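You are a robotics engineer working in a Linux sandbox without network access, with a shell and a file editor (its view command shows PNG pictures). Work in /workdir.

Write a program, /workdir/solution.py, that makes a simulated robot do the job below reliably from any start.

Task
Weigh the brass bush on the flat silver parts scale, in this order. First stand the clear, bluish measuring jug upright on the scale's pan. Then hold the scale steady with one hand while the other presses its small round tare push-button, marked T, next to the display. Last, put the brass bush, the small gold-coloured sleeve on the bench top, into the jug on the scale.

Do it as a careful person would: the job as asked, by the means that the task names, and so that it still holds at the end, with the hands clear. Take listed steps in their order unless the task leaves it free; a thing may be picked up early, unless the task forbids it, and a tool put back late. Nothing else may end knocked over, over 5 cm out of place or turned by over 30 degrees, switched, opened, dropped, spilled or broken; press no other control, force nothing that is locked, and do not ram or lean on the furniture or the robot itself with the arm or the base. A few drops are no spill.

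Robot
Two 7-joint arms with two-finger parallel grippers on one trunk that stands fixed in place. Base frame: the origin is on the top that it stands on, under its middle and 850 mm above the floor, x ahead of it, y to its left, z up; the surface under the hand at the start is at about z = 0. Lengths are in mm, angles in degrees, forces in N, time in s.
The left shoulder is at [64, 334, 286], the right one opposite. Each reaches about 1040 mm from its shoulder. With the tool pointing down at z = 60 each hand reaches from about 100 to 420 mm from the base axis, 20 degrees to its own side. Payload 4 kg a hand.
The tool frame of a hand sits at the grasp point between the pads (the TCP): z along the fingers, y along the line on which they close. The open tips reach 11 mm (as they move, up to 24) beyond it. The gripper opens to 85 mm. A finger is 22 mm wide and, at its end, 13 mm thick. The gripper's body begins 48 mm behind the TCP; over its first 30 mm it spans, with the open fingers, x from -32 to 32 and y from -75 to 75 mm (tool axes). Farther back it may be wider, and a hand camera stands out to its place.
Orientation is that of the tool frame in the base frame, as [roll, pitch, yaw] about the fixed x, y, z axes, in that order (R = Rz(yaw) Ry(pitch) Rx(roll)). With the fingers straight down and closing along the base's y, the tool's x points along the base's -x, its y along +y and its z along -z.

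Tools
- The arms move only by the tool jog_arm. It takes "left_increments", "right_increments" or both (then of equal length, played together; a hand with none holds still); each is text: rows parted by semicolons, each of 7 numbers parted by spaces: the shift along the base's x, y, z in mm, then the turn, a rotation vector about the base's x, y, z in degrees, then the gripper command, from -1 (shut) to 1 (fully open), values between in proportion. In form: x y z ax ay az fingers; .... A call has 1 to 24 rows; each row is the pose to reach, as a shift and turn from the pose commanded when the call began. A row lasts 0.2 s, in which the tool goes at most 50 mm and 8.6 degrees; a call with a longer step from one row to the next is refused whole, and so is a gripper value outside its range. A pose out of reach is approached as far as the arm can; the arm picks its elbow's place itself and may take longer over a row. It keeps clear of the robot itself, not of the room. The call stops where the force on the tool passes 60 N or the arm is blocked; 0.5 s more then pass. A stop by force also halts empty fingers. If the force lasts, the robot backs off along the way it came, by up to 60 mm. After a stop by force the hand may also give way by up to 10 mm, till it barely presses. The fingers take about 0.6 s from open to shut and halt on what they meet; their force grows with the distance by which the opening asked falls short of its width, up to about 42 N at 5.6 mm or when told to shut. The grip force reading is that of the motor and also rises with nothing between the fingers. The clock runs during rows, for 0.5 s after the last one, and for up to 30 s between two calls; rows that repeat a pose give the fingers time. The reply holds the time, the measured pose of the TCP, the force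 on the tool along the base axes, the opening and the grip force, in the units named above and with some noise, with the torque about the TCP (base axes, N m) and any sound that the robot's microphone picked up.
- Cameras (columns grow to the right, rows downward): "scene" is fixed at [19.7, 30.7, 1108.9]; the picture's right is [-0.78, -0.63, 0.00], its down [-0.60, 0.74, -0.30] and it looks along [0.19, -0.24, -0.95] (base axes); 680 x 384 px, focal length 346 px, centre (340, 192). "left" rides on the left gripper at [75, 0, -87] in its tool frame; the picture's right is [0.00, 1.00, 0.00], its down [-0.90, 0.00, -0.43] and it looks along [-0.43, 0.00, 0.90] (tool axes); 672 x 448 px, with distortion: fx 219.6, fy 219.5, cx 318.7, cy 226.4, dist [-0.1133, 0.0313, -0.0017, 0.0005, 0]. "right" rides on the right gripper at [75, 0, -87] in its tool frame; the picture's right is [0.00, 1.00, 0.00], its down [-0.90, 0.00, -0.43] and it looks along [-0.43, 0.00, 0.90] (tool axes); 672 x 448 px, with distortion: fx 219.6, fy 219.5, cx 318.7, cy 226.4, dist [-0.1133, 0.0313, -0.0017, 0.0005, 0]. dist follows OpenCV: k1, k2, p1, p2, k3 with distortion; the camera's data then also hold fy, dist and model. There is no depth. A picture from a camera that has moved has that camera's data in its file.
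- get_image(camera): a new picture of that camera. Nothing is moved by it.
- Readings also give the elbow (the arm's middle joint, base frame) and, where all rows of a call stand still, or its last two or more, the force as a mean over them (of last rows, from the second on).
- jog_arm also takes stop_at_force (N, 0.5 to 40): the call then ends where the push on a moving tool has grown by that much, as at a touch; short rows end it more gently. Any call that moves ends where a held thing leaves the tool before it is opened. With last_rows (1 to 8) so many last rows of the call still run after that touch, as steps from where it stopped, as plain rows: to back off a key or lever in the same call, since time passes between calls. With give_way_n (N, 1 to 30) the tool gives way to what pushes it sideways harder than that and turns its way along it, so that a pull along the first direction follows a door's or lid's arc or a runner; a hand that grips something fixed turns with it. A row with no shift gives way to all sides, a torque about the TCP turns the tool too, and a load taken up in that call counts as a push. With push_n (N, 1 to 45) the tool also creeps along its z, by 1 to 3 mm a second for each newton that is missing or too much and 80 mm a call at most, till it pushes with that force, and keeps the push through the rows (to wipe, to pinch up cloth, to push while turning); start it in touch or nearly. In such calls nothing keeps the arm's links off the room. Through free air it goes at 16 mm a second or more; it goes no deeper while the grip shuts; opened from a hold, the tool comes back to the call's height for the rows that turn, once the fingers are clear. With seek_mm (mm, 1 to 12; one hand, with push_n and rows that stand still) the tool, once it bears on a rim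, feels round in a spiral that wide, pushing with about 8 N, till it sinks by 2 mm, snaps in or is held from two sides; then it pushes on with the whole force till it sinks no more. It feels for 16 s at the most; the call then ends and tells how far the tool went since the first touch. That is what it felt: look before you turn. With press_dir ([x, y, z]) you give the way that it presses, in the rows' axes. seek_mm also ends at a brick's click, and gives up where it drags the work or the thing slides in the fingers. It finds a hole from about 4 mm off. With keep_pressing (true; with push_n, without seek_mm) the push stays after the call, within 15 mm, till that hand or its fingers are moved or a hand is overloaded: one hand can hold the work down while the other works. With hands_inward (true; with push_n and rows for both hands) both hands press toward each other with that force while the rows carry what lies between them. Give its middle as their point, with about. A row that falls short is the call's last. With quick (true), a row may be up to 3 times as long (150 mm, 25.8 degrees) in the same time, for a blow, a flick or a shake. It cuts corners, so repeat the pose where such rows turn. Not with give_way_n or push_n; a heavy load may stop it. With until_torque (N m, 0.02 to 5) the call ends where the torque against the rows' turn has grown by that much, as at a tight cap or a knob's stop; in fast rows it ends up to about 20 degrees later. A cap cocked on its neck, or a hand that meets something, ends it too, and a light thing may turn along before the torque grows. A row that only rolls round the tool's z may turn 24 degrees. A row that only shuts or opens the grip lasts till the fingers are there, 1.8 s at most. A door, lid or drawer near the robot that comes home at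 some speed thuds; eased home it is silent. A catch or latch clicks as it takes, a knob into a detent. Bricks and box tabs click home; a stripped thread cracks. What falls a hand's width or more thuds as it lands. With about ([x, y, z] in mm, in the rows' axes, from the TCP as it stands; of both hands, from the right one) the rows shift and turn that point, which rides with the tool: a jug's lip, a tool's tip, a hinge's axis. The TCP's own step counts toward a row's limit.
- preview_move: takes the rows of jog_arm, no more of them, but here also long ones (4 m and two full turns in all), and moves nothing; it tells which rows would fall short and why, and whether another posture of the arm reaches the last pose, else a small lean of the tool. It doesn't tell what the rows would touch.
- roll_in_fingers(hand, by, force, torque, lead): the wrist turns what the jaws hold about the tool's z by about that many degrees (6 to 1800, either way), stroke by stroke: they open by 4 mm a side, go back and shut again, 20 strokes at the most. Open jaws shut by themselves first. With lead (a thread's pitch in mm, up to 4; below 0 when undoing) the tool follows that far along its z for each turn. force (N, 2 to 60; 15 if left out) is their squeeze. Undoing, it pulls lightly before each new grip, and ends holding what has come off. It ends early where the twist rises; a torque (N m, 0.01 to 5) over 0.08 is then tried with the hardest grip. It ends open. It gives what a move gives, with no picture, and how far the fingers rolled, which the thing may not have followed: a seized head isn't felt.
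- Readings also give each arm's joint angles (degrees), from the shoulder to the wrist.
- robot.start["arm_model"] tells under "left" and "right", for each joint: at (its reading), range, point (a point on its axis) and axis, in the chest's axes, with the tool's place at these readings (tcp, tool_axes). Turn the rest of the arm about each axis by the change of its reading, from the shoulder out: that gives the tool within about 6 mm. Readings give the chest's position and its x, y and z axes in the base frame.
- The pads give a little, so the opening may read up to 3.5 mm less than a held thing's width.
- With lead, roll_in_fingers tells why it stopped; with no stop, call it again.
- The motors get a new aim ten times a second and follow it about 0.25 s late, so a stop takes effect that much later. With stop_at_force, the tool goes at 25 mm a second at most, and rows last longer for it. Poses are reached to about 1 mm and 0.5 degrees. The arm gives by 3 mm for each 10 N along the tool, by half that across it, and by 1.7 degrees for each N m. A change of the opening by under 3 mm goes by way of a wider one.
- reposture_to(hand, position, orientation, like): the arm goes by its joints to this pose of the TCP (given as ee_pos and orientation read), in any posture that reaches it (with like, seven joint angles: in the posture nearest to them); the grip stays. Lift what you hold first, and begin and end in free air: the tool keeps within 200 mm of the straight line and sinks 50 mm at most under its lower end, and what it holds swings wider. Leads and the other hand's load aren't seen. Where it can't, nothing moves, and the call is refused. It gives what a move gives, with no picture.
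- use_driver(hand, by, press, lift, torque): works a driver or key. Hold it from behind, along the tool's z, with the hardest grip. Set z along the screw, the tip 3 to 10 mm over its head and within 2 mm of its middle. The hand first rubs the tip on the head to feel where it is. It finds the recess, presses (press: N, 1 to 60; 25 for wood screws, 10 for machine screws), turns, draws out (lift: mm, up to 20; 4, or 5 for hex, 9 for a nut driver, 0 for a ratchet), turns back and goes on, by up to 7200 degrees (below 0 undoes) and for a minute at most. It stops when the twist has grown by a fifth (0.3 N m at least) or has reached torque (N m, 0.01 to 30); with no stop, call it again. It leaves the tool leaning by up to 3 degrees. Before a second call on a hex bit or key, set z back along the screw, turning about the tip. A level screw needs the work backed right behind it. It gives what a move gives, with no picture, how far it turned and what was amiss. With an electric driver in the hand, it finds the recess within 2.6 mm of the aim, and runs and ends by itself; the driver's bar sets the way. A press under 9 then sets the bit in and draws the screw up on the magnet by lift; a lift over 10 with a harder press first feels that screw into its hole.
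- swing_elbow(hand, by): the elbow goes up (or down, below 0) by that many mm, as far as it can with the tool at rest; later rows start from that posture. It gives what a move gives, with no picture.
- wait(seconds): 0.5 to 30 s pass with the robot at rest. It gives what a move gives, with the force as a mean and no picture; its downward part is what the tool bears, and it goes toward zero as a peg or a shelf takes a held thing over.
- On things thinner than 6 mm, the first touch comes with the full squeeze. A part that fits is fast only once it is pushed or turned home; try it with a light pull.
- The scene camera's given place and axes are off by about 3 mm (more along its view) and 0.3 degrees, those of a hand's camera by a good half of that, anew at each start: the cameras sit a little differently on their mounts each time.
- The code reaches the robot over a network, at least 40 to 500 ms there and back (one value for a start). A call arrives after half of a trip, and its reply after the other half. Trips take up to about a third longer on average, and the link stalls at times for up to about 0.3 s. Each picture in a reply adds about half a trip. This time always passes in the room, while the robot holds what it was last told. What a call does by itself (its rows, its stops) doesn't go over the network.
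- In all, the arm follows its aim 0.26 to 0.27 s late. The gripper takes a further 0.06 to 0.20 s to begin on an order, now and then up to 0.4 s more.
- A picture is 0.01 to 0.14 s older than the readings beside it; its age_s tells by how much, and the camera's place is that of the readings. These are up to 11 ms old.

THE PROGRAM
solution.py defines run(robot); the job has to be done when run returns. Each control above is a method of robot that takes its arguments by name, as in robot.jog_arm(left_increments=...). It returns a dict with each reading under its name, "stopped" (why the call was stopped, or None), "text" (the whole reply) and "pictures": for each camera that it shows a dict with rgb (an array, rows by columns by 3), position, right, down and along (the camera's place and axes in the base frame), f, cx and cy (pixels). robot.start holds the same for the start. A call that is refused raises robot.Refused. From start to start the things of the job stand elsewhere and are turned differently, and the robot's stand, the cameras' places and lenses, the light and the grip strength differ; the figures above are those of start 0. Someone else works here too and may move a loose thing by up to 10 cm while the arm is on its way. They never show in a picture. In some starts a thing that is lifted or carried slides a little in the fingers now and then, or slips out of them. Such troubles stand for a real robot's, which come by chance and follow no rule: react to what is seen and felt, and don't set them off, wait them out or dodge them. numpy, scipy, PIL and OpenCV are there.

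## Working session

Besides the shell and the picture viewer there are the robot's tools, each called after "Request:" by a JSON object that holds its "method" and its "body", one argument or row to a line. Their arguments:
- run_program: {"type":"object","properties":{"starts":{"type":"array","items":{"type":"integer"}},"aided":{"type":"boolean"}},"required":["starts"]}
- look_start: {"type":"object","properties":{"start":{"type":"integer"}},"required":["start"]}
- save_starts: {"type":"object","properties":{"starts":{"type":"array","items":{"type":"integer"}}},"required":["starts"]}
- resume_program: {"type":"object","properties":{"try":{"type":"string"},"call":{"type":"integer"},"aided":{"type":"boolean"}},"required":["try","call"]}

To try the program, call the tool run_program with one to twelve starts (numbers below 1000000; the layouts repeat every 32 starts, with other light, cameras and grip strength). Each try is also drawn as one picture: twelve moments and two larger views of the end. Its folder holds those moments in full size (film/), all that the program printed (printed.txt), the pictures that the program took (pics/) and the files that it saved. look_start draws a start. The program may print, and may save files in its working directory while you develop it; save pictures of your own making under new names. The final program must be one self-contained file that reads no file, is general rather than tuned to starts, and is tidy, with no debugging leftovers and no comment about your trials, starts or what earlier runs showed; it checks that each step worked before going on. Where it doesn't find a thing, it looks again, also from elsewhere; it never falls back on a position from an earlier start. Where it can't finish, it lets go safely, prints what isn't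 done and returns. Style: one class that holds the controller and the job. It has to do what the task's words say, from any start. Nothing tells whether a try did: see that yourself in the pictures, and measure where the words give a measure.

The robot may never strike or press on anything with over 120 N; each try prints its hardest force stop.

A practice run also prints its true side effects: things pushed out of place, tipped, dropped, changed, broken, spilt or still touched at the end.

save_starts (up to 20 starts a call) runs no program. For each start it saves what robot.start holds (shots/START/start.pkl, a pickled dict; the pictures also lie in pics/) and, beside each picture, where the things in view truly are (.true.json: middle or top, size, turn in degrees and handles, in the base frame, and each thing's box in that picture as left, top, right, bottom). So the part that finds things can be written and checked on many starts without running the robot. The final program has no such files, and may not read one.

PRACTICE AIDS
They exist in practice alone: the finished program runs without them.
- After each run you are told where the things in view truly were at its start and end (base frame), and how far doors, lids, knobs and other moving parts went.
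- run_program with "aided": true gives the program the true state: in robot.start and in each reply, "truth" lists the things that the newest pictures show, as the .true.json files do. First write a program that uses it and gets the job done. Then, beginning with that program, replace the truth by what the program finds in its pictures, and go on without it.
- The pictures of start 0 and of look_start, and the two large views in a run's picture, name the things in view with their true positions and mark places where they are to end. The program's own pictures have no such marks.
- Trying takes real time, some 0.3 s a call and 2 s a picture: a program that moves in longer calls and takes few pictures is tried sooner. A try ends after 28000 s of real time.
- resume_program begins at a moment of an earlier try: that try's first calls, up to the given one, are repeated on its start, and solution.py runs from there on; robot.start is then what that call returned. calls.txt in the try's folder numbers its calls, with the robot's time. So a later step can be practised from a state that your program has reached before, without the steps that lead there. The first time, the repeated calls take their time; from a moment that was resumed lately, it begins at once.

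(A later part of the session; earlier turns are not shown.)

```bash
cd /workdir; sed -n 1,420p solution.py
```

```text
"""Weigh the brass bush: jug onto the scale, tare while holding the scale, bush into the jug.

Lengths are in mm, angles in degrees and forces in N, all in the robot's base frame.
"""
import itertools

import cv2
import numpy as np
from scipy import ndimage
from scipy.spatial.transform import Rotation

HANDS = ("left", "right")
CAMERAS = ("scene", *HANDS)
UP = np.array([0.0, 0.0, 1.0])

# ---------------------------------------------------------------- the robot's shape
# The left arm, stretched upward; the right arm is its mirror image.
MIRROR = {"left": np.array([1.0, 1.0, 1.0]), "right": np.array([1.0, -1.0, 1.0])}
SHOULDER = np.array([60.0, 330.0, 285.7])
ROBOT_FEET = np.array([SHOULDER, np.zeros(3), SHOULDER * MIRROR["right"]])
JOINT_STEPS = np.array([[0, 0, 0], [0, 0, 0], [0, 11.8, 210.4], [0, 0, 210.4],
                        [0, -12.8, 208.4], [0, 0, 105.9], [0, -0.3, 309.5]])
UPPER_ARM, FOREARM, WRIST_TO_TCP = 420.8, 314.3, 309.5
JOINT_LOW = np.array([-175.0, -126, -175, 2, -175, -117, -175])
JOINT_HIGH = np.array([175.0, 126, 175, 145, 175, 117, 175])
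TIP_REACH, TIP_HALF_WIDTH, KNUCKLE_SETBACK, FULL_OPENING = 24.0, 11.0, 27.0, 85.0
TIP_HALF_EDGE, HAND_CAMERA = 10.0, np.array([75.0, 0.0, -87.0])

# Balls that cover an arm: link, then x, y, z and radius in that link's frame.
ARM_BALLS = np.array([
    [1, 0, 18, 85, 56], [1, 0, 12, 150, 52], [2, 0, 0, 0, 52], [2, 0, 0, 65, 52],
    [2, 0, 8, 135, 56], [2, 0, 18, 210, 56], [2, 0, -34, 210, 56],
    [3, 0, -34, 75, 46], [3, 0, -20, 145, 44], [4, 0, 0, 0, 42], [4, 0, -8, 55, 44],
    [4, 0, 18, 106, 46], [4, 0, -18, 106, 46], [5, 0, 10, 55, 44], [5, 0, 0, 105, 43]])
UPPER_ARM_BALLS = 7
# Balls that cover the gripper's body and its cameras, in the tool frame.
PALM_BALLS = np.array([
    [0, 0, -170, 44], [50, 24, -182, 33], [50, -24, -182, 33], [0, 0, -128, 43],
    [-38, 0, -135, 22], [0, 0, -90, 42], [0, 44, -78, 27], [0, -44, -78, 27], [78, 0, -94, 25]])
KNUCKLE_BALLS = np.array([[0, 66, -45, 14], [0, -66, -45, 14], [0, 62, -65, 16], [0, -62, -65, 16]])
BODY_BALLS = len(ARM_BALLS) + len(PALM_BALLS)

ARM_STYLES = np.array(list(itertools.product((0, -15, 15, -35, 35), (1, -1), (1, -1))))
PARKED = np.array([-25.0, 0, 0, 90, 0, 90, 0])


def ball_chain(start, end, radius, spacing=None):
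    """Balls (x, y, z, radius) along a line."""
    count = int(np.linalg.norm(np.subtract(end, start)) / (spacing or radius)) + 2
    return np.c_[np.linspace(start, end, count), np.full(count, radius)]


TRUNK_BALLS = np.vstack(
    [[[0, 0, 15, 60], [-135, 0, 830, 95]],
     ball_chain((45, 0, 85), (-100, 0, 95), 44, 36),
     ball_chain((-10, 0, 120), (-155, 0, 740), 24, 28)])
COLUMN_BALLS = np.vstack([ball_chain((60, 330, 35), (60, 330, 200), 57, 28),
                          [[60, 352, 280, 58], [60, 310, 280, 58]]])


def mirrored(hand, balls):
    return balls * np.append(MIRROR[hand], 1.0)


def hand_balls(opening):
    """Balls that cover the gripper at this opening, in the tool frame."""
    half, ahead = opening / 2, TIP_REACH - 13 * (opening / FULL_OPENING) ** 3
    fingers = [[0, side * y, z, r] for side in (1, -1) for y, z, r in (
        (half + 4, ahead - 13, 13), (half + 8, ahead - 34, 17), (half + 18, ahead - 55, 21),
        (38 + half / 2, -52, 19), (half / 2 + 6, -48, 23))]
    return np.vstack([PALM_BALLS, fingers])


# ---------------------------------------------------------------- geometry and kinematics
def turn(axis, degrees):
    """Rotation matrices about the coordinate axis 0, 1 or 2."""
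    angle = np.radians(degrees)
    i, j = (axis + 1) % 3, (axis + 2) % 3
    matrix = np.zeros(np.shape(angle) + (3, 3))
    matrix[..., axis, axis] = 1
    matrix[..., i, i] = matrix[..., j, j] = np.cos(angle)
    matrix[..., j, i] = np.sin(angle)
    matrix[..., i, j] = -matrix[..., j, i]
    return matrix


def apply(matrix, vector):
    return np.einsum("...ij,...j->...i", matrix, vector)


def unit(vector):
    return vector / np.maximum(np.linalg.norm(vector, axis=-1, keepdims=True), 1e-9)


def wrap(degrees):
    return (degrees + 180.0) % 360.0 - 180.0


def heading(degrees):
    """Level unit vectors."""
    return turn(2, degrees)[..., 0]


def bearing(vector):
    return np.degrees(np.arctan2(vector[..., 1], vector[..., 0]))


def make_pose(position, yaw, tilt=0.0, lean=0.0):
    """Tool poses as x, y, z, yaw, tilt, lean.

    The fingers point down with the hand's camera toward yaw; lean swings them toward that
    side, tilt swings them along the line on which they close.
    """
    position = np.asarray(position, float)
    return np.stack(np.broadcast_arrays(*np.moveaxis(position, -1, 0), yaw, tilt, lean), -1)


def pose_axes(pose):
    return (turn(2, pose[..., 3]) @ turn(0, pose[..., 4]) @ turn(1, -pose[..., 5])
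            @ np.diag([1.0, -1.0, -1.0]))


def pose_from(position, axes):
    yaw, tilt, lean = Rotation.from_matrix(axes * [1, -1, -1]).as_euler("ZXY", degrees=True).T
    return make_pose(position, yaw, tilt, -lean)


def raised(pose, height):
    return pose + np.multiply.outer(height, [0, 0, 1.0, 0, 0, 0])


def placed(balls, position, axes):
    """Balls given in a frame, for one or many poses of that frame."""
    centres = balls[:, :3] @ np.swapaxes(axes, -1, -2) + np.asarray(position)[..., None, :]
    radii = np.broadcast_to(balls[:, 3:], centres.shape[:-1] + (1,))
    return np.concatenate([centres, radii], -1)


def gaps(balls, others):
    """Distance from each ball to the nearest of the others."""
    centres, targets = balls[..., :3], np.swapaxes(others[..., :3], -1, -2)
    squared = ((centres ** 2).sum(-1)[..., None] - 2 * centres @ targets
               + (targets ** 2).sum(-2)[..., None, :])
    return (np.sqrt(np.maximum(squared, 0)) - others[..., None, :, 3]).min(-1) - balls[..., 3]


def link_frames(joints):
    """Origins and axes of the left arm's links; the last is the tool frame."""
    angles = joints * [-1, 1, 1, 1, 1, 1, 1] + [0, 0, 0, 0, 0, 0, 180]
    origin, axes, frames = SHOULDER, np.eye(3), []
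    for k, step in enumerate(JOINT_STEPS):
        origin = origin + axes @ step
        axes = axes @ turn(1 if k % 2 else 2, angles[..., k])
        frames.append((origin, axes))
    return frames


def mirrored_frame(hand, position, axes):
    return position * MIRROR[hand], axes * np.outer(MIRROR[hand], MIRROR[hand])


def tool_frame(hand, joints):
    return mirrored_frame(hand, *link_frames(joints)[-1])


def arm_balls(hand, joints, tool):
    """Balls that cover the moving arm, followed by the given balls of the tool frame."""
    frames = link_frames(joints)
    parts = [placed(ARM_BALLS[ARM_BALLS[:, 0] == k, 1:], *frames[k]) for k in range(1, 6)]
    parts.append(placed(mirrored(hand, tool), *frames[6]))
    return mirrored(hand, np.concatenate(parts, -2))


def zyz_angles(matrix, sign):
    """Angles a, b, c of Rz(a) Ry(b) Rz(c), with b of the given sign."""
    first = np.arctan2(sign * matrix[..., 1, 2], sign * matrix[..., 0, 2])
    last = np.arctan2(sign * matrix[..., 2, 1], -sign * matrix[..., 2, 0])
    return np.degrees([first, sign * np.arccos(np.clip(matrix[..., 2, 2], -1, 1)), last])


def solve_arm(hand, pose, style):
    """Joint angles for tool poses, NaN where there are none.

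    A style is the elbow's swing from its highest place and the signs of joints 2 and 6.
    """
    position, axes = mirrored_frame(hand, pose[..., :3], pose_axes(pose))
    swing, shoulder_sign, wrist_sign = np.moveaxis(np.asarray(style, float), -1, 0)
    swing = np.radians(swing)[..., None]
    wrist = position - WRIST_TO_TCP * axes[..., 2] - SHOULDER
    for _ in range(3):
        span = np.linalg.norm(wrist, axis=-1)
        cosine = (span ** 2 - UPPER_ARM ** 2 - FOREARM ** 2) / (2 * UPPER_ARM * FOREARM)
        bend = np.arccos(np.clip(cosine, -1, 1))
        lift = np.arctan2(FOREARM * np.sin(bend), UPPER_ARM + FOREARM * np.cos(bend))[..., None]
        along = unit(wrist)
        side = unit(np.cross(UP, along))
        outward = np.cos(swing) * np.cross(along, side) + np.sin(swing) * side
        upper = np.cos(lift) * along + np.sin(lift) * outward
        hinge = np.cross(outward, along)
        elbow_axes = np.stack([np.cross(hinge, upper), hinge, upper], -1)
        q1, q2, q3 = zyz_angles(elbow_axes, shoulder_sign)
        q4 = np.broadcast_to(np.degrees(bend), q1.shape)
        rest = np.swapaxes(elbow_axes @ turn(1, q4), -1, -2) @ axes @ turn(2, 180.0)
        joints = np.stack([-q1, q2, q3, q4, *zyz_angles(rest, wrist_sign)], -1)
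        miss = position - link_frames(joints)[-1][0]
        wrist = wrist + miss
    return np.where(np.linalg.norm(miss, axis=-1, keepdims=True) < 4.0, joints, np.nan)


def nudge_arm(hand, pose, joints):
    """Joint angles for tool poses, found near the given ones; NaN where there are none."""
    position, axes = mirrored_frame(hand, pose[..., :3], pose_axes(pose))
    for _ in range(7):
        frames = link_frames(joints)
        tcp, facing = frames[-1]
        spins = [frame[..., 1 if k % 2 else 2] * (1 if k else -1)
                 for k, (_, frame) in enumerate(frames)]
        jacobian = np.stack([np.concatenate([np.cross(spin, tcp - origin), 300 * spin], -1)
                             for spin, (origin, _) in zip(spins, frames)], -1)
        miss = np.concatenate([position - tcp, 150 * np.cross(facing, axes, axis=-2).sum(-1)], -1)
        transposed = np.swapaxes(jacobian, -1, -2)
        step = transposed @ np.linalg.solve(jacobian @ transposed + 100 * np.eye(6), miss[..., None])
        joints = joints + np.clip(np.degrees(step[..., 0]), -20, 20)
    return np.where(np.linalg.norm(miss, axis=-1, keepdims=True) < 2.0, joints, np.nan)


def joint_path(corners, step=3.0):
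    """Closely spaced postures on straight lines through the given ones."""
    return np.vstack([np.linspace(a, b, int(np.abs(b - a).max() / step) + 2)
                      for a, b in zip(corners[:-1], corners[1:])])


def combinations(*values):
    """All combinations of the given values, as one array for each."""
    return np.array(list(itertools.product(*values)), float).T


def joint_room(joints):
    """Degrees left to the nearest joint limit."""
    room = np.minimum(joints - JOINT_LOW, JOINT_HIGH - joints).min(-1)
    return np.nan_to_num(room, nan=-1.0)


# ---------------------------------------------------------------- the things of the job
# A thing's place is x, y, z of the middle of its foot and its yaw.
SCALE_HALF, SCALE_CORNER, SCALE_TOP = np.array([85.0, 110.0]), 18.0, 18.0
PAN = np.array([0.0, 18.0, SCALE_TOP])
BUTTON, BUTTON_RADIUS = np.array([54.7, -86.2, 21.0]), 9.0
DISPLAY, DISPLAY_HALF = np.array([0.0, -86.0, SCALE_TOP]), np.array([30.0, 12.0])
# A hold must stay off the pan, or its force is tared too: beside the display or on the rear rim.
HOLD_SPOTS = np.array([[-62, -87, SCALE_TOP], *([x, 104, SCALE_TOP] for x in (-52, 0, 52))])

# The jug's yaw points along its handle; the spout is opposite.
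JUG_HEIGHT, JUG_RIM, JUG_FOOT, JUG_SPOUT = 145.0, 60.0, 49.0, 72.0
JUG_WEIGHT, PINCH_DEPTH = 1.6, 33.0
JUG_SLOPE = np.degrees(np.arctan((JUG_RIM - JUG_FOOT) / JUG_HEIGHT))
JUG_BALLS = np.array(
    [[*(JUG_FOOT + z / 13 - 25) * heading(angle)[:2], z, 29]
     for z in (22, 70, 120) for angle in range(0, 360, 60)]
    + [[-52, 0, 130, 22], [80, 0, 118, 22], [93, 0, 85, 18], [93, 0, 50, 18]])
HANDLE_LINE = np.array([[x, 0.0, z] for x, z in (
    (68, 125), (76, 125), (84, 124), (92, 120), (96, 108), (96, 92), (96, 76), (95, 58))])

BUSH_HEIGHT, BUSH_SLEEVE, BUSH_FLANGE, BUSH_GRIP_HEIGHT = 32.0, 15.0, 20.0, 31.0
# Cones with about the bush's silhouette: height of the foot, radius there and at the top, length.
BUSH_STANDING, BUSH_LYING = (0.0, BUSH_FLANGE, BUSH_SLEEVE, BUSH_HEIGHT), (13.0, 17.0, 17.0, 10.0)

# Upright cones that enclose a thing: x, y, top, radius there and taper, in its own frame.
POSTS = {"jug": np.array([[0, 0, JUG_HEIGHT, 61, 0.075], [74, 0, 134, 13, 0], [92, 0, 132, 13, 0],
                          [-58, 0, JUG_HEIGHT, 15, 0.3]]),
         "bush": np.array([[0, 0, BUSH_HEIGHT, BUSH_FLANGE, 0]])}
HELD_BALLS = {"jug": JUG_BALLS, "bush": np.array([[0, 0, BUSH_HEIGHT / 2, 25.0]])}
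FOOTPRINTS = {"scale": 130.0, "jug": 100.0, "bush": 35.0}

# Cells of the space over the bench, up to the height that other things on it may have.
CLUTTER_TOP, CELL = 290.0, 20.0
CELLS = np.stack(np.mgrid[-400:900:CELL, -1000:1000:CELL, 30:CLUTTER_TOP:CELL], -1)
SEARCH_POINTS = np.array([[250, -180, 0], [250, 180, 0], [220, -560, 0], [220, 560, 0],
                          [500, -250, 0], [500, 250, 0], [-100, -560, 0], [-100, 560, 0]], float)


def on_thing(place, offset):
    """Base-frame points from points in a thing's own frame."""
    return place[..., :3] + apply(turn(2, place[..., 3]), np.asarray(offset, float))


def within_thing(place, point):
    """Points in a thing's own frame from base-frame points."""
    return (point - place[:3]) @ turn(2, place[3])


def apart(a, b):
    """Level distance between places or points."""
    return np.linalg.norm(a[..., :2] - b[..., :2], axis=-1)


def post_gaps(balls, posts):
    """Distance from each ball to the nearest upright cone."""
    above = balls[..., None, 2] - posts[:, 2]
    aside = apart(balls[..., None, :], posts) - posts[:, 3] - posts[:, 4] * np.minimum(above, 0)
    return np.hypot(np.maximum(aside, 0), np.maximum(above, 0)).min(-1) - balls[..., 3]


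def scale_gaps(balls, scale):
    """Level distance to the scale from each ball that reaches below its top."""
    beyond = np.abs(within_thing(scale, balls[..., :3])[..., :2]) - SCALE_HALF + SCALE_CORNER
    gap = np.linalg.norm(np.maximum(beyond, 0), axis=-1) - SCALE_CORNER - balls[..., 3]
    return np.where(balls[..., 2] - balls[..., 3] < SCALE_TOP, gap, np.inf)


def pinch_pose(jug, grasp):
    """Tool poses that pinch the jug's wall; a grasp is angle from the handle, side and lean.

    The pinch is as deep as the palm allows, so that the pads keep a sliding jug upright.
    """
    angle, side, lean = grasp
    outward = jug[..., 3] + angle
    depth = np.expand_dims(PINCH_DEPTH - (lean / 7) ** 2, -1)
    wall = (JUG_RIM - 2 - depth / 13) * heading(outward) + (JUG_HEIGHT - depth) * UP
    return make_pose(jug[..., :3] + wall, outward + 90 * side, JUG_SLOPE * side, lean)


def bush_pose(bush, grasp):
    """Tool poses that grip the bush; a grasp is yaw, lean and how far a leaning hand stays back."""
    yaw, lean, setback = grasp
    behind = heading(yaw) * np.expand_dims(setback * np.sin(np.radians(lean)), -1)
    return make_pose(bush[:3] + BUSH_GRIP_HEIGHT * UP - behind, yaw, 0.0, lean)


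def touch_pose(point, yaw, lean):
    """Tool poses that put the lowest edge of the shut fingertips on a point."""
    pose = make_pose(point, yaw, 0.0, lean)
    edge = np.stack(np.broadcast_arrays(-TIP_HALF_WIDTH * np.sign(lean), 0.0, TIP_REACH), -1)
    pose[..., :3] -= apply(pose_axes(pose), edge)
    return pose


def shortfall(value, enough):
    """0 where a value is large enough, rising to 1 as it falls to zero."""
    return np.maximum(1 - value / enough, 0) ** 2


def ranked(cost):
    """Indices of the finite costs, cheapest first."""
    return np.argsort(cost)[:np.isfinite(cost).sum()]


# ---------------------------------------------------------------- pictures
LIGHT, BLUE, GREEN = range(3)


def project(view, points):
    """Pixel column and row of points; far outside the picture for those behind the camera."""
    local = (points - view["position"]) @ view["axes"]
    depth = np.maximum(local[..., 2], 0.2 * np.abs(local[..., :2]).max(-1) + 1e-6)
    x, y = local[..., 0] / depth, local[..., 1] / depth
    k1, k2, p1, p2, k3 = view["dist"]
    r2 = np.minimum(x * x + y * y, 5.0)
    gain = 1 + r2 * (k1 + r2 * (k2 + r2 * k3))
    bent = np.stack([x * gain + 2 * p1 * x * y + p2 * (r2 + 2 * x * x),
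                     y * gain + 2 * p2 * x * y + p1 * (r2 + 2 * y * y)], -1)
    return bent * view["focal"] + view["centre"]


def make_view(picture, balls):
    """A picture as brightness and tints relative to the bench's wood, with the robot masked."""
    dist = picture.get("dist")
    view = {"position": np.array(picture["position"], float),
            "axes": np.array([picture[axis] for axis in ("right", "down", "along")], float).T,
            "focal": np.array([picture["f"], picture.get("fy") or picture["f"]]),
            "centre": np.array([picture["cx"], picture["cy"]]),
            "dist": np.zeros(5) if dist is None else np.array(dist, float)}
    rgb = cv2.GaussianBlur(np.asarray(picture["rgb"], np.float32), (0, 0), 0.6)
    red, green, blue = np.moveaxis(np.log(rgb + 8), -1, 0)
    layers = np.dstack([(red + green) / 2, blue - red, green - (2 * red + blue) / 3])
    brown = (np.abs(layers[..., BLUE] + 0.8) < 0.5) & (np.abs(layers[..., GREEN]) < 0.15)
    layers -= np.median(layers[brown] if brown.sum() > 500 else layers.reshape(-1, 3), axis=0)

    robot = np.full(rgb.shape[:2], 1e4, np.float32)
    rays = balls[:, :3] - view["position"]
    ranges = np.linalg.norm(rays, axis=-1)
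    for k in np.argsort(-ranges):
        radius, along = balls[k, 3], rays[k] / ranges[k]
        if ranges[k] > radius + 10 and along @ view["axes"][:, 2] > 0.1:
            side = unit(np.cross(along, view["axes"][:, 0]))
            ring = heading(np.arange(0, 360, 20)) @ [side, np.cross(along, side), along]
            spread = radius / np.sqrt(1 - (radius / ranges[k]) ** 2)
            outline = project(view, balls[k, :3] + spread * ring)
            cv2.fillPoly(robot, [outline.round().astype(np.int32)], float(ranges[k] - radius))
    view["layers"] = np.dstack([layers, robot]).astype(np.float32)
    return view


def sample(view, points, masked=True):
    """Brightness and tints at points; NaN where they are out of the picture or behind the mask."""
    pixels = project(view, points).reshape(-1, 2).astype(np.float32)
    rows = np.resize(pixels, (len(pixels) // 256 + 1, 256, 2))
    values = cv2.remap(view["layers"], rows, None, cv2.INTER_LINEAR).reshape(-1, 4)
    values = values[:len(pixels)].reshape(points.shape[:-1] + (4,))
    inside = ((pixels > 0) & (pixels < np.array(view["layers"].shape[1::-1]) - 1)).all(-1)
    shown = inside.reshape(points.shape[:-1])
    if masked:
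        shown &= values[..., 3] > np.linalg.norm(points - view["position"], axis=-1)
    return np.where(shown[..., None], values[..., :3], np.nan)


def pixel_size(view, points):
    return np.linalg.norm(points - view["position"], axis=-1) / view["focal"][0]


def mean_shown(values, weights=1.0, least=0.0):
    """Weighted mean of the values that are shown; below the least share, the rest count as 0."""
    weights = np.broadcast_to(weights, values.shape)
    shown = (weights * np.isfinite(values)).sum(-1)
    return np.nansum(weights * values, -1) / np.maximum(shown, least * weights.sum(-1) + 1e-6)


def both_sides(view, points, outward, blur):
    """Samples just inside and just outside an outline."""
    reach = np.maximum(blur, 1.3 * pixel_size(view, points))[..., None]
```

Request:
{"method": "run_program", "body": {
  "starts": [7168,7173,7174,7175,7176,7177,7178,7179,7180,7181,7183,7184]
}}

```text
start 7168: the program ran to its end; ended at 237 s after 102 calls; force stops 0; side effects: none; picture: runs/073_start7168/film.png
truly, at the start (base frame, mm): measuring jug middle [323.0, -461.0, 73.0], turned -11.0 degrees; parts scale pan top [213.0, -67.0, 18.0], turned -101.0 degrees; parts scale middle [195.0, -63.0, 9.0], turned -101.0 degrees; parts scale tare button middle [100.0, -100.0, 19.0], slid to -0.0 (shut 0.0, open 2.0); brass bush middle [131.0, 180.0, 16.0], turned 55.0 degrees; jug top [309.0, -458.0, 4.0], turned -11.0 degrees; lid middle [670.0, -620.0, 210.0], turned -90.0 degrees; spray degreaser trigger middle [657.0, -36.0, 225.0], turned to -0.0 degrees (shut 0.0, open 20.0); microfibre cloth middle [342.0, -692.0, 3.0]; sponge middle [535.0, -630.0, 16.0]; washer middle [510.0, -468.0, 1.0], turned -90.0 degrees; washer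 middle [521.0, -434.0, 1.0], turned -90.0 degrees; water bottle middle [670.0, -620.0, 107.0], turned -90.0 degrees; washer middle [510.0, -400.0, 1.0], turned -90.0 degrees
truly, at the end (base frame, mm): measuring jug middle [237.0, -64.0, 91.0], turned -6.0 degrees; parts scale pan top [213.0, -67.0, 18.0], turned -101.0 degrees; parts scale middle [195.0, -63.0, 9.0], turned -101.0 degrees; parts scale tare button middle [100.0, -100.0, 19.0], slid to -0.0 (shut 0.0, open 2.0); brass bush middle [220.0, -60.0, 38.0], turned -29.0 degrees; jug top [223.0, -62.0, 22.0], turned -6.0 degrees; orange blank middle [330.0, 410.0, 69.0], turned 30.0 degrees; orange blank middle [330.0, 670.0, 69.0], turned 70.0 degrees; green plug gauge middle [520.0, 390.0, 64.0], turned -90.0 degrees; lid middle [670.0, -620.0, 210.0], turned -90.0 degrees; washer middle [510.0, -468.0, 1.0], turned -90.0 degrees; orange blank middle [522.0, 682.0, 73.0], turned -10.0 degrees; washer middle [510.0, -400.0, 1.0], turned -90.0 degrees; washer middle [521.0, -434.0, 1.0], turned -90.0 degrees; red plug gauge middle [540.0, 290.0, 64.0], turned -90.0 degrees; steel parts dish middle [460.0, -270.0, 21.0], turned -90.0 degrees
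truly, parts that move: parts scale tare button slides from 0 (shut) to 2 (open) mm: -0 at the start, -0 to 1.6 on the way, -0 at the end; spray degreaser trigger turns from 0 (shut) to 20 (open) degrees: -0 at the start, -0 to -0 on the way, -0 at the end; right bench drawer slides from 0 (shut) to 380 (open) mm: 0 at the start, 0 to 0 on the way, 0 at the end
Setback: a move was refused: it found no way there; nothing moved.
Done.

start 7173: the program ran to its end; ended at 180 s after 96 calls; force stops 0; side effects: none; picture: runs/073_start7173/film.png
truly, at the start (base frame, mm): measuring jug middle [177.0, -61.0, 73.0], turned 26.0 degrees; parts scale pan top [267.0, 135.0, 18.0], turned -90.0 degrees; parts scale middle [249.0, 135.0, 9.0], turned -90.0 degrees; parts scale tare button middle [163.0, 80.0, 19.0], slid to -0.0 (shut 0.0, open 2.0); brass bush middle [404.0, 177.0, 16.0], turned -88.0 degrees; jug top [164.0, -67.0, 4.0], turned 26.0 degrees; spray degreaser trigger middle [657.0, 114.0, 225.0], turned to -0.0 degrees (shut 0.0, open 20.0); inspection card middle [430.0, 300.0, 1.0], turned -90.0 degrees; steel parts dish middle [460.0, -120.0, 21.0], turned -90.0 degrees; spray degreaser middle [670.0, 80.0, 135.0], turned -70.0 degrees; rubber stamp middle [530.0, 100.0, 39.0], turned -90.0 degrees; twenty millimetre gauge block middle [540.0, 259.0, 5.0], turned -87.0 degrees; nut middle [615.0, -92.0, 18.0], turned -121.0 degrees; thirty millimetre gauge block middle [540.0, 307.0, 5.0], turned -91.0 degrees; wing nut middle [634.0, -68.0, 24.0], turned -157.0 degrees; red plug gauge middle [540.0, 440.0, 64.0], turned -90.0 degrees
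truly, at the end (base frame, mm): measuring jug middle [277.0, 136.0, 91.0], turned -2.0 degrees; parts scale pan top [267.0, 135.0, 18.0], turned -90.0 degrees; parts scale middle [249.0, 135.0, 9.0], turned -90.0 degrees; parts scale tare button middle [163.0, 80.0, 19.0], slid to -0.0 (shut 0.0, open 2.0); brass bush middle [260.0, 136.0, 38.0], turned -31.0 degrees; jug top [262.0, 136.0, 22.0], turned -2.0 degrees; orange blank middle [330.0, 560.0, 69.0], turned 30.0 degrees; lid middle [670.0, -470.0, 210.0], turned -90.0 degrees; microfibre cloth middle [342.0, -542.0, 3.0]; green plug gauge middle [520.0, 540.0, 64.0], turned -90.0 degrees; red plug gauge middle [540.0, 440.0, 64.0], turned -90.0 degrees; sponge middle [535.0, -480.0, 16.0]; inspection card middle [430.0, 300.0, 1.0], turned -90.0 degrees; aluminium slug middle [550.0, -600.0, 30.0], turned -90.0 degrees; water bottle middle [670.0, -470.0, 107.0], turned -90.0 degrees
truly, parts that move: parts scale tare button slides from 0 (shut) to 2 (open) mm: -0 at the start, -0 to 1.8 on the way, -0 at the end; spray degreaser trigger turns from 0 (shut) to 20 (open) degrees: -0 at the start, -0 to -0 on the way, -0 at the end
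Done.

start 7174: the program ran to its end; ended at 237 s after 103 calls; force stops 0; side effects: none; picture: runs/073_start7174/film.png
truly, at the start (base frame, mm): measuring jug middle [179.0, 86.0, 73.0], turned -132.0 degrees; parts scale pan top [262.0, 347.0, 18.0], turned -83.0 degrees; parts scale middle [244.0, 345.0, 9.0], turned -83.0 degrees; parts scale tare button middle [165.0, 280.0, 19.0], slid to -0.0 (shut 0.0, open 2.0); brass bush middle [75.0, 593.0, 16.0], turned -1.0 degrees; jug top [189.0, 97.0, 4.0], turned -132.0 degrees; steel parts dish middle [460.0, 130.0, 21.0], turned -90.0 degrees; washer middle [510.0, 0.0, 1.0], turned -90.0 degrees; washer middle [521.0, -34.0, 1.0], turned -90.0 degrees; nut middle [615.0, 158.0, 18.0], turned -121.0 degrees; spray degreaser trigger middle [658.0, 364.0, 225.0], turned to -0.0 degrees (shut 0.0, open 20.0); washer middle [622.0, 127.0, 15.0], turned 128.0 degrees; washer middle [510.0, -68.0, 1.0], turned -90.0 degrees; nut middle [650.0, 113.0, 18.0], turned 139.0 degrees; bolt middle [648.0, 152.0, 23.0], turned 90.0 degrees; wing nut middle [634.0, 182.0, 24.0], turned -157.0 degrees
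truly, at the end (base frame, mm): measuring jug middle [270.0, 338.0, 91.0], turned -54.0 degrees; parts scale pan top [262.0, 347.0, 18.0], turned -83.0 degrees; parts scale middle [244.0, 345.0, 9.0], turned -83.0 degrees; parts scale tare button middle [165.0, 280.0, 19.0], slid to -0.0 (shut 0.0, open 2.0); brass bush middle [248.0, 343.0, 38.0], turned -96.0 degrees; jug top [262.0, 349.0, 22.0], turned -54.0 degrees; inspection card middle [430.0, 550.0, 1.0], turned -90.0 degrees; rubber stamp middle [530.0, 350.0, 39.0], turned -90.0 degrees; microfibre cloth middle [342.0, -292.0, 3.0]; aluminium slug middle [550.0, -350.0, 30.0], turned -90.0 degrees; ten millimetre gauge block middle [540.0, 461.0, 5.0], turned -83.0 degrees; twenty millimetre gauge block middle [540.0, 509.0, 5.0], turned -87.0 degrees; aluminium slug middle [586.0, -405.0, 30.0], turned -90.0 degrees; lid middle [670.0, -220.0, 210.0], turned -90.0 degrees; thirty millimetre gauge block middle [540.0, 557.0, 5.0], turned -91.0 degrees
truly, parts that move: parts scale tare button slides from 0 (shut) to 2 (open) mm: -0 at the start, -0 to 1.5 on the way, -0 at the end; spray degreaser trigger turns from 0 (shut) to 20 (open) degrees: -0 at the start, -0 to -0 on the way, -0 at the end
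Done.

start 7175: the program ran to its end; ended at 179 s after 89 calls; force stops 0; side effects: none; picture: runs/073_start7175/film.png
truly, at the start (base frame, mm): measuring jug middle [257.0, -280.0, 73.0], turned -37.0 degrees; parts scale pan top [216.0, -69.0, 18.0], turned -95.0 degrees; parts scale middle [198.0, -68.0, 9.0], turned -95.0 degrees; parts scale tare button middle [108.0, -116.0, 19.0], slid to -0.0 (shut 0.0, open 2.0); brass bush middle [84.0, 159.0, 16.0], turned -102.0 degrees; jug top [245.0, -271.0, 4.0], turned -37.0 degrees; spray degreaser trigger middle [657.0, 14.0, 225.0], turned to -0.0 degrees (shut 0.0, open 20.0); lid middle [670.0, -570.0, 210.0], turned -90.0 degrees; rubber stamp middle [530.0, 0.0, 39.0], turned -90.0 degrees; steel parts dish middle [460.0, -220.0, 21.0], turned -90.0 degrees; microfibre cloth middle [342.0, -642.0, 3.0]; spray degreaser middle [670.0, -20.0, 135.0], turned -70.0 degrees; sponge middle [535.0, -580.0, 16.0]; washer middle [510.0, -418.0, 1.0], turned -90.0 degrees; washer middle [521.0, -384.0, 1.0], turned -90.0 degrees; ten millimetre gauge block middle [540.0, 111.0, 5.0], turned -83.0 degrees
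truly, at the end (base frame, mm): measuring jug middle [229.0, -70.0, 91.0], turned -5.0 degrees; parts scale pan top [216.0, -69.0, 18.0], turned -95.0 degrees; parts scale middle [198.0, -68.0, 9.0], turned -95.0 degrees; parts scale tare button middle [108.0, -116.0, 19.0], slid to -0.0 (shut 0.0, open 2.0); brass bush middle [211.0, -69.0, 38.0], turned 150.0 degrees; jug top [214.0, -69.0, 22.0], turned -5.0 degrees; orange blank middle [330.0, 460.0, 69.0], turned 30.0 degrees; green plug gauge middle [520.0, 440.0, 64.0], turned -90.0 degrees; orange blank middle [330.0, 720.0, 69.0], turned 70.0 degrees; red plug gauge middle [540.0, 340.0, 64.0], turned -90.0 degrees; washer middle [510.0, -418.0, 1.0], turned -90.0 degrees; microfibre cloth middle [342.0, -642.0, 3.0]; washer middle [521.0, -384.0, 1.0], turned -90.0 degrees; sponge middle [535.0, -580.0, 16.0]; washer middle [510.0, -350.0, 1.0], turned -90.0 degrees
truly, parts that move: parts scale tare button slides from 0 (shut) to 2 (open) mm: -0 at the start, -0 to 1.6 on the way, -0 at the end; spray degreaser trigger turns from 0 (shut) to 20 (open) degrees: -0 at the start, -0 to -0 on the way, -0 at the end; right bench drawer slides from 0 (shut) to 380 (open) mm: 0 at the start, 0 to 0 on the way, 0 at the end; left bench drawer slides from 0 (shut) to 380 (open) mm: 0 at the start, 0 to 0 on the way, 0 at the end
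Done.

start 7176: the program ran to its end; ended at 264 s after 117 calls; force stops 0; side effects: none; picture: runs/073_start7176/film.png
truly, at the start (base frame, mm): measuring jug middle [195.0, -590.0, 73.0], turned 35.0 degrees; parts scale pan top [137.0, -155.0, 18.0], turned -92.0 degrees; parts scale middle [119.0, -154.0, 9.0], turned -92.0 degrees; brass bush middle [291.0, -29.0, 16.0], turned 78.0 degrees; jug top [183.0, -598.0, 4.0], turned 35.0 degrees; spray degreaser trigger middle [607.0, -186.0, 225.0], turned to -0.0 degrees (shut 0.0, open 20.0); spray degreaser middle [620.0, -220.0, 135.0], turned -70.0 degrees; rubber stamp middle [480.0, -200.0, 39.0], turned -90.0 degrees; ten millimetre gauge block middle [490.0, -89.0, 5.0], turned -83.0 degrees; twenty millimetre gauge block middle [490.0, -41.0, 5.0], turned -87.0 degrees; thirty millimetre gauge block middle [490.0, 7.0, 5.0], turned -91.0 degrees; inspection card middle [380.0, 0.0, 1.0], turned -90.0 degrees; fifty millimetre gauge block middle [490.0, 55.0, 5.0], turned -95.0 degrees; steel setting ring middle [600.0, -20.0, 11.0], turned -90.0 degrees; red plug gauge middle [490.0, 140.0, 64.0], turned -90.0 degrees
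truly, at the end (base frame, mm): measuring jug middle [144.0, -143.0, 91.0], turned 60.0 degrees; parts scale pan top [137.0, -155.0, 18.0], turned -92.0 degrees; parts scale middle [119.0, -154.0, 9.0], turned -92.0 degrees; brass bush middle [134.0, -160.0, 38.0], turned 56.0 degrees; jug top [137.0, -156.0, 22.0], turned 60.0 degrees; orange blank middle [280.0, 520.0, 69.0], turned 70.0 degrees; orange blank middle [472.0, 532.0, 73.0], turned -10.0 degrees; orange blank middle [280.0, 260.0, 69.0], turned 30.0 degrees; steel parts dish middle [410.0, -420.0, 21.0], turned -90.0 degrees; spray degreaser trigger middle [607.0, -186.0, 225.0], turned to -0.0 degrees (shut 0.0, open 20.0); orange blank middle [600.0, 535.0, 73.0], turned -90.0 degrees; orange blank middle [605.0, 405.0, 73.0], turned -50.0 degrees; washer middle [460.0, -550.0, 1.0], turned -90.0 degrees; washer middle [471.0, -584.0, 1.0], turned -90.0 degrees; grey parts tray middle [540.0, 470.0, 18.0], turned -89.0 degrees; green plug gauge middle [470.0, 240.0, 64.0], turned -90.0 degrees
truly, parts that move: spray degreaser trigger turns from 0 (shut) to 20 (open) degrees: -0 at the start, -0 to -0 on the way, -0 at the end; parts scale tare button slides from 0 (shut) to 2 (open) mm: -0 at the start, -0 to 1.5 on the way, -0 at the end
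Setback: the jug has slid down in the fingers.
Done.

start 7177: the program ran to its end; ended at 197 s after 95 calls; force stops 0; side effects: none; picture: runs/073_start7177/film.png
truly, at the start (base frame, mm): measuring jug middle [234.0, -311.0, 73.0], turned 8.0 degrees; parts scale pan top [221.0, -91.0, 18.0], turned -107.0 degrees; parts scale middle [204.0, -86.0, 9.0], turned -107.0 degrees; parts scale tare button middle [106.0, -113.0, 19.0], slid to -0.0 (shut 0.0, open 2.0); brass bush middle [134.0, 267.0, 16.0], turned -122.0 degrees; jug top [220.0, -313.0, 4.0], turned 8.0 degrees; spray degreaser trigger middle [657.0, -136.0, 225.0], turned to -0.0 degrees (shut 0.0, open 20.0); rubber stamp middle [530.0, -150.0, 39.0], turned -90.0 degrees; spray degreaser middle [670.0, -170.0, 135.0], turned -70.0 degrees; ten millimetre gauge block middle [540.0, -39.0, 5.0], turned -83.0 degrees; twenty millimetre gauge block middle [540.0, 9.0, 5.0], turned -87.0 degrees; inspection card middle [430.0, 50.0, 1.0], turned -90.0 degrees; thirty millimetre gauge block middle [540.0, 57.0, 5.0], turned -91.0 degrees; fifty millimetre gauge block middle [540.0, 105.0, 5.0], turned -95.0 degrees; steel setting ring middle [650.0, 30.0, 11.0], turned -90.0 degrees; red plug gauge middle [540.0, 190.0, 64.0], turned -90.0 degrees
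truly, at the end (base frame, mm): measuring jug middle [234.0, -87.0, 91.0], turned 13.0 degrees; parts scale pan top [221.0, -91.0, 18.0], turned -107.0 degrees; parts scale middle [204.0, -86.0, 9.0], turned -107.0 degrees; parts scale tare button middle [106.0, -113.0, 19.0], slid to -0.0 (shut 0.0, open 2.0); brass bush middle [224.0, -117.0, 38.0], turned -158.0 degrees; jug top [220.0, -91.0, 22.0], turned 13.0 degrees; orange blank middle [330.0, 570.0, 69.0], turned 70.0 degrees; orange blank middle [330.0, 310.0, 69.0], turned 30.0 degrees; orange blank middle [522.0, 582.0, 73.0], turned -10.0 degrees; steel parts dish middle [460.0, -370.0, 21.0], turned -90.0 degrees; washer middle [510.0, -500.0, 1.0], turned -90.0 degrees; green plug gauge middle [520.0, 290.0, 64.0], turned -90.0 degrees; washer middle [521.0, -534.0, 1.0], turned -90.0 degrees; washer middle [510.0, -568.0, 1.0], turned -90.0 degrees; orange blank middle [655.0, 455.0, 73.0], turned -50.0 degrees
truly, parts that move: parts scale tare button slides from 0 (shut) to 2 (open) mm: -0 at the start, -0 to 1.6 on the way, -0 at the end; spray degreaser trigger turns from 0 (shut) to 20 (open) degrees: -0 at the start, -0 to -0 on the way, -0 at the end
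Done.

start 7178: the program ran to its end; ended at 189 s after 92 calls; force stops 0; side effects: none; picture: runs/073_start7178/film.png
truly, at the start (base frame, mm): measuring jug middle [244.0, -67.0, 73.0], turned -134.0 degrees; parts scale pan top [267.0, 135.0, 18.0], turned -90.0 degrees; parts scale middle [249.0, 135.0, 9.0], turned -90.0 degrees; parts scale tare button middle [163.0, 80.0, 19.0], slid to -0.0 (shut 0.0, open 2.0); brass bush middle [102.0, 239.0, 16.0], turned -175.0 degrees; jug top [254.0, -56.0, 4.0], turned -134.0 degrees; spray degreaser trigger middle [657.0, 114.0, 225.0], turned to -0.0 degrees (shut 0.0, open 20.0); red plug gauge middle [540.0, 440.0, 64.0], turned -90.0 degrees; orange blank middle [330.0, 560.0, 69.0], turned 30.0 degrees; inspection card middle [430.0, 300.0, 1.0], turned -90.0 degrees; spray degreaser middle [670.0, 80.0, 135.0], turned -70.0 degrees; fifty millimetre gauge block middle [540.0, 355.0, 5.0], turned -95.0 degrees; rubber stamp middle [530.0, 100.0, 39.0], turned -90.0 degrees; thirty millimetre gauge block middle [540.0, 307.0, 5.0], turned -91.0 degrees; green plug gauge middle [520.0, 540.0, 64.0], turned -90.0 degrees; steel parts dish middle [460.0, -120.0, 21.0], turned -90.0 degrees
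truly, at the end (base frame, mm): measuring jug middle [275.0, 123.0, 91.0], turned -58.0 degrees; parts scale middle [249.0, 135.0, 9.0], turned -90.0 degrees; parts scale tare button middle [163.0, 80.0, 19.0], slid to -0.0 (shut 0.0, open 2.0); brass bush middle [267.0, 140.0, 38.0], turned -105.0 degrees; orange blank middle [330.0, 560.0, 69.0], turned 30.0 degrees; lid middle [670.0, -470.0, 210.0], turned -90.0 degrees; microfibre cloth middle [342.0, -542.0, 3.0]; green plug gauge middle [520.0, 540.0, 64.0], turned -90.0 degrees; red plug gauge middle [540.0, 440.0, 64.0], turned -90.0 degrees; sponge middle [535.0, -480.0, 16.0]; inspection card middle [430.0, 300.0, 1.0], turned -90.0 degrees; aluminium slug middle [550.0, -600.0, 30.0], turned -90.0 degrees; water bottle middle [670.0, -470.0, 107.0], turned -90.0 degrees
truly, parts that move: parts scale tare button slides from 0 (shut) to 2 (open) mm: -0 at the start, -0 to 1.6 on the way, -0 at the end; spray degreaser trigger turns from 0 (shut) to 20 (open) degrees: -0 at the start, -0 to -0 on the way, -0 at the end; left bench drawer slides from 0 (shut) to 380 (open) mm: 0 at the start, 0 to 0 on the way, 0 at the end
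Done.

start 7179: the program ran to its end; ended at 197 s after 91 calls; force stops 0; side effects: none; picture: runs/073_start7179/film.png
truly, at the start (base frame, mm): measuring jug middle [141.0, -158.0, 73.0], turned -76.0 degrees; parts scale pan top [248.0, 150.0, 18.0], turned -44.0 degrees; parts scale middle [235.0, 137.0, 9.0], turned -44.0 degrees; parts scale tare button middle [214.0, 37.0, 19.0], slid to -0.0 (shut 0.0, open 2.0); brass bush middle [172.0, 358.0, 16.0], turned 123.0 degrees; jug top [137.0, -144.0, 4.0], turned -76.0 degrees; spray degreaser middle [670.0, 30.0, 135.0], turned -70.0 degrees; steel parts dish middle [460.0, -170.0, 21.0], turned -90.0 degrees; rubber stamp middle [530.0, 50.0, 39.0], turned -90.0 degrees; nut middle [615.0, -142.0, 18.0], turned -121.0 degrees; wing nut middle [634.0, -118.0, 24.0], turned -157.0 degrees; orange blank middle [330.0, 510.0, 69.0], turned 30.0 degrees; washer middle [622.0, -173.0, 15.0], turned 128.0 degrees; bolt middle [648.0, -148.0, 23.0], turned 90.0 degrees; nut middle [666.0, -118.0, 18.0], turned -84.0 degrees; steel parts dish middle [650.0, -150.0, 21.0], turned -90.0 degrees
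truly, at the end (base frame, mm): measuring jug middle [260.0, 147.0, 91.0], turned -16.0 degrees; parts scale pan top [248.0, 150.0, 18.0], turned -44.0 degrees; parts scale middle [235.0, 137.0, 9.0], turned -44.0 degrees; parts scale tare button middle [214.0, 37.0, 19.0], slid to -0.0 (shut 0.0, open 2.0); brass bush middle [244.0, 155.0, 38.0], turned -165.0 degrees; jug top [246.0, 151.0, 22.0], turned -16.0 degrees; orange blank middle [330.0, 510.0, 69.0], turned 30.0 degrees; green plug gauge middle [520.0, 490.0, 64.0], turned -90.0 degrees; microfibre cloth middle [342.0, -592.0, 3.0]; red plug gauge middle [540.0, 390.0, 64.0], turned -90.0 degrees; sponge middle [535.0, -530.0, 16.0]; washer middle [510.0, -368.0, 1.0], turned -90.0 degrees
truly, parts that move: parts scale tare button slides from 0 (shut) to 2 (open) mm: -0 at the start, -0 to 1.6 on the way, -0 at the end; spray degreaser trigger turns from 0 (shut) to 20 (open) degrees: -0 at the start, -0 to -0 on the way, -0 at the end
Done.

start 7180: the program ran to its end; ended at 221 s after 114 calls; force stops 0; side effects: none; picture: runs/073_start7180/film.png
truly, at the start (base frame, mm): measuring jug middle [181.0, 144.0, 73.0], turned -68.0 degrees; parts scale pan top [398.0, 175.0, 18.0], turned -164.0 degrees; parts scale middle [393.0, 192.0, 9.0], turned -164.0 degrees; parts scale tare button middle [317.0, 260.0, 19.0], slid to -0.0 (shut 0.0, open 2.0); brass bush middle [545.0, 71.0, 16.0], turned 28.0 degrees; jug top [176.0, 158.0, 4.0], turned -68.0 degrees; spray degreaser trigger middle [414.0, -307.0, 225.0], turned to -0.0 degrees (shut 0.0, open 20.0); rubber stamp middle [400.0, -180.0, 39.0], turned -180.0 degrees; steel parts dish middle [180.0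, -110.0, 21.0], turned 180.0 degrees; inspection card middle [600.0, -80.0, 1.0], turned 180.0 degrees; ten millimetre gauge block middle [511.0, -190.0, 5.0], turned -173.0 degrees; spray degreaser middle [380.0, -320.0, 135.0], turned -160.0 degrees
truly, at the end (base frame, mm): measuring jug middle [395.0, 160.0, 91.0], turned -105.0 degrees; parts scale pan top [398.0, 175.0, 18.0], turned -164.0 degrees; parts scale middle [393.0, 192.0, 9.0], turned -164.0 degrees; parts scale tare button middle [317.0, 260.0, 19.0], slid to -0.0 (shut 0.0, open 2.0); brass bush middle [401.0, 177.0, 38.0], turned 103.0 degrees; jug top [399.0, 174.0, 22.0], turned -105.0 degrees; spray degreaser middle [380.0, -320.0, 135.0], turned -160.0 degrees; nut middle [232.0, -316.0, 18.0], turned -174.0 degrees; washer middle [208.0, -335.0, 15.0], turned -165.0 degrees; nut middle [192.0, -322.0, 23.0], turned 141.0 degrees; wing nut middle [232.0, -284.0, 24.0], turned 113.0 degrees; nut middle [178.0, -328.0, 18.0], turned -83.0 degrees; bolt middle [202.0, -298.0, 23.0], turned 0.0 degrees; steel parts dish middle [200.0, -300.0, 21.0], turned -180.0 degrees; nut middle [208.0, -265.0, 18.0], turned 149.0 degrees
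truly, parts that move: parts scale tare button slides from 0 (shut) to 2 (open) mm: -0 at the start, -0 to 1.5 on the way, -0 at the end; spray degreaser trigger turns from 0 (shut) to 20 (open) degrees: -0 at the start, -0 to -0 on the way, -0 at the end; right bench drawer slides from 0 (shut) to 380 (open) mm: 0 at the start, 0 to 0 on the way, 0 at the end
Setback: the jug is not where it was seen before.
Setback: the jug has slid down in the fingers.
Done.

start 7181: the program ran to its end; ended at 197 s after 101 calls; force stops 0; side effects: none; picture: runs/073_start7181/film.png
truly, at the start (base frame, mm): measuring jug middle [178.0, -130.0, 73.0], turned 80.0 degrees; parts scale pan top [253.0, 85.0, 18.0], turned -92.0 degrees; parts scale middle [235.0, 86.0, 9.0], turned -92.0 degrees; parts scale tare button middle [147.0, 35.0, 19.0], slid to -0.0 (shut 0.0, open 2.0); brass bush middle [328.0, 240.0, 16.0], turned 126.0 degrees; jug top [176.0, -144.0, 4.0], turned 80.0 degrees; steel parts dish middle [460.0, -70.0, 21.0], turned -90.0 degrees; spray degreaser trigger middle [657.0, 164.0, 225.0], turned to -0.0 degrees (shut 0.0, open 20.0); washer middle [510.0, -200.0, 1.0], turned -90.0 degrees; washer middle [521.0, -234.0, 1.0], turned -90.0 degrees; rubber stamp middle [530.0, 150.0, 39.0], turned -90.0 degrees; nut middle [615.0, -42.0, 18.0], turned -121.0 degrees; washer middle [510.0, -268.0, 1.0], turned -90.0 degrees; washer middle [622.0, -73.0, 15.0], turned 128.0 degrees; wing nut middle [634.0, -18.0, 24.0], turned -157.0 degrees; bolt middle [648.0, -48.0, 23.0], turned 90.0 degrees
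truly, at the end (base frame, mm): measuring jug middle [266.0, 92.0, 91.0], turned 29.0 degrees; parts scale pan top [253.0, 85.0, 18.0], turned -92.0 degrees; parts scale middle [235.0, 86.0, 9.0], turned -92.0 degrees; parts scale tare button middle [147.0, 35.0, 19.0], slid to -0.0 (shut 0.0, open 2.0); brass bush middle [249.0, 83.0, 38.0], turned 153.0 degrees; jug top [253.0, 85.0, 22.0], turned 29.0 degrees; orange blank middle [330.0, 610.0, 69.0], turned 30.0 degrees; lid middle [670.0, -420.0, 210.0], turned -90.0 degrees; microfibre cloth middle [342.0, -492.0, 3.0]; red plug gauge middle [540.0, 490.0, 64.0], turned -90.0 degrees; green plug gauge middle [520.0, 590.0, 64.0], turned -90.0 degrees; inspection card middle [430.0, 350.0, 1.0], turned -90.0 degrees; sponge middle [535.0, -430.0, 16.0]; aluminium slug middle [550.0, -550.0, 30.0], turned -90.0 degrees; fifty millimetre gauge block middle [540.0, 405.0, 5.0], turned -95.0 degrees
truly, parts that move: parts scale tare button slides from 0 (shut) to 2 (open) mm: -0 at the start, -0 to 1.7 on the way, -0 at the end; spray degreaser trigger turns from 0 (shut) to 20 (open) degrees: -0 at the start, -0 to -0 on the way, -0 at the end; right bench drawer slides from 0 (shut) to 380 (open) mm: 0 at the start, 0 to 0 on the way, 0 at the end
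Setback: the jug is not where it was seen before.
Done.

start 7183: the program ran to its end; ended at 258 s after 130 calls; force stops 0; side effects: none; picture: runs/073_start7183/film.png
truly, at the start (base frame, mm): measuring jug middle [358.0, -352.0, 73.0], turned -87.0 degrees; parts scale pan top [215.0, 16.0, 18.0], turned -78.0 degrees; parts scale middle [197.0, 12.0, 9.0], turned -78.0 degrees; parts scale tare button middle [124.0, -59.0, 19.0], slid to -0.0 (shut 0.0, open 2.0); brass bush middle [426.0, 354.0, 16.0], turned 101.0 degrees; jug top [357.0, -337.0, 4.0], turned -87.0 degrees; spray degreaser trigger middle [657.0, 64.0, 225.0], turned to -0.0 degrees (shut 0.0, open 20.0); spray degreaser middle [670.0, 30.0, 135.0], turned -70.0 degrees; steel parts dish middle [460.0, -170.0, 21.0], turned -90.0 degrees; rubber stamp middle [530.0, 50.0, 39.0], turned -90.0 degrees; washer middle [510.0, -300.0, 1.0], turned -90.0 degrees; lid middle [670.0, -520.0, 210.0], turned -90.0 degrees; washer middle [521.0, -334.0, 1.0], turned -90.0 degrees; washer middle [510.0, -368.0, 1.0], turned -90.0 degrees
truly, at the end (base frame, mm): measuring jug middle [230.0, 16.0, 91.0], turned 7.0 degrees; parts scale pan top [215.0, 16.0, 18.0], turned -78.0 degrees; parts scale middle [197.0, 12.0, 9.0], turned -78.0 degrees; parts scale tare button middle [124.0, -59.0, 19.0], slid to -0.0 (shut 0.0, open 2.0); brass bush middle [214.0, 17.0, 38.0], turned -34.0 degrees; jug top [215.0, 15.0, 22.0], turned 7.0 degrees; orange blank middle [330.0, 510.0, 69.0], turned 30.0 degrees; lid middle [670.0, -520.0, 210.0], turned -90.0 degrees; green plug gauge middle [520.0, 490.0, 64.0], turned -90.0 degrees; red plug gauge middle [540.0, 390.0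, 64.0], turned -90.0 degrees; microfibre cloth middle [342.0, -592.0, 3.0]; sponge middle [535.0, -530.0, 16.0]; washer middle [510.0, -368.0, 1.0], turned -90.0 degrees
truly, parts that move: parts scale tare button slides from 0 (shut) to 2 (open) mm: -0 at the start, -0 to 1.6 on the way, -0 at the end; spray degreaser trigger turns from 0 (shut) to 20 (open) degrees: -0 at the start, -0 to -0 on the way, -0 at the end; right bench drawer slides from 0 (shut) to 380 (open) mm: 0 at the start, 0 to 0 on the way, 0 at the end
Done.

start 7184: the program ran to its end; ended at 278 s after 113 calls; force stops 0; side effects: none; picture: runs/073_start7184/film.png
truly, at the start (base frame, mm): measuring jug middle [120.0, -588.0, 73.0], turned 72.0 degrees; parts scale pan top [209.0, -46.0, 18.0], turned -44.0 degrees; parts scale middle [197.0, -59.0, 9.0], turned -44.0 degrees; parts scale tare button middle [177.0, -159.0, 19.0], slid to -0.0 (shut 0.0, open 2.0); brass bush middle [164.0, 294.0, 16.0], turned 20.0 degrees; jug top [116.0, -602.0, 4.0], turned 72.0 degrees; rubber stamp middle [530.0, -150.0, 39.0], turned -90.0 degrees; inspection card middle [430.0, 50.0, 1.0], turned -90.0 degrees; ten millimetre gauge block middle [540.0, -39.0, 5.0], turned -83.0 degrees; twenty millimetre gauge block middle [540.0, 9.0, 5.0], turned -87.0 degrees; thirty millimetre gauge block middle [540.0, 57.0, 5.0], turned -91.0 degrees; spray degreaser middle [670.0, -170.0, 135.0], turned -70.0 degrees; fifty millimetre gauge block middle [540.0, 105.0, 5.0], turned -95.0 degrees; red plug gauge middle [540.0, 190.0, 64.0], turned -90.0 degrees; steel setting ring middle [650.0, 30.0, 11.0], turned -90.0 degrees; steel parts dish middle [460.0, -370.0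, 21.0], turned -90.0 degrees
truly, at the end (base frame, mm): measuring jug middle [219.0, -54.0, 91.0], turned -46.0 degrees; parts scale pan top [209.0, -46.0, 18.0], turned -44.0 degrees; parts scale middle [197.0, -59.0, 9.0], turned -44.0 degrees; parts scale tare button middle [177.0, -159.0, 19.0], slid to -0.0 (shut 0.0, open 2.0); brass bush middle [208.0, -38.0, 38.0], turned 103.0 degrees; jug top [209.0, -44.0, 22.0], turned -46.0 degrees; orange blank middle [330.0, 570.0, 69.0], turned 70.0 degrees; orange blank middle [330.0, 310.0, 69.0], turned 30.0 degrees; orange blank middle [522.0, 582.0, 73.0], turned -10.0 degrees; steel parts dish middle [460.0, -370.0, 21.0], turned -90.0 degrees; washer middle [510.0, -500.0, 1.0], turned -90.0 degrees; green plug gauge middle [520.0, 290.0, 64.0], turned -90.0 degrees; washer middle [521.0, -534.0, 1.0], turned -90.0 degrees; washer middle [510.0, -568.0, 1.0], turned -90.0 degrees; orange blank middle [655.0, 455.0, 73.0], turned -50.0 degrees
truly, parts that move: parts scale tare button slides from 0 (shut) to 2 (open) mm: -0 at the start, -0 to 1.7 on the way, -0 at the end; right bench drawer slides from 0 (shut) to 380 (open) mm: 0 at the start, 0 to 0 on the way, 0 at the end; spray degreaser trigger turns from 0 (shut) to 20 (open) degrees: -0 at the start, -0 to -0 on the way, -0 at the end
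Done.
```

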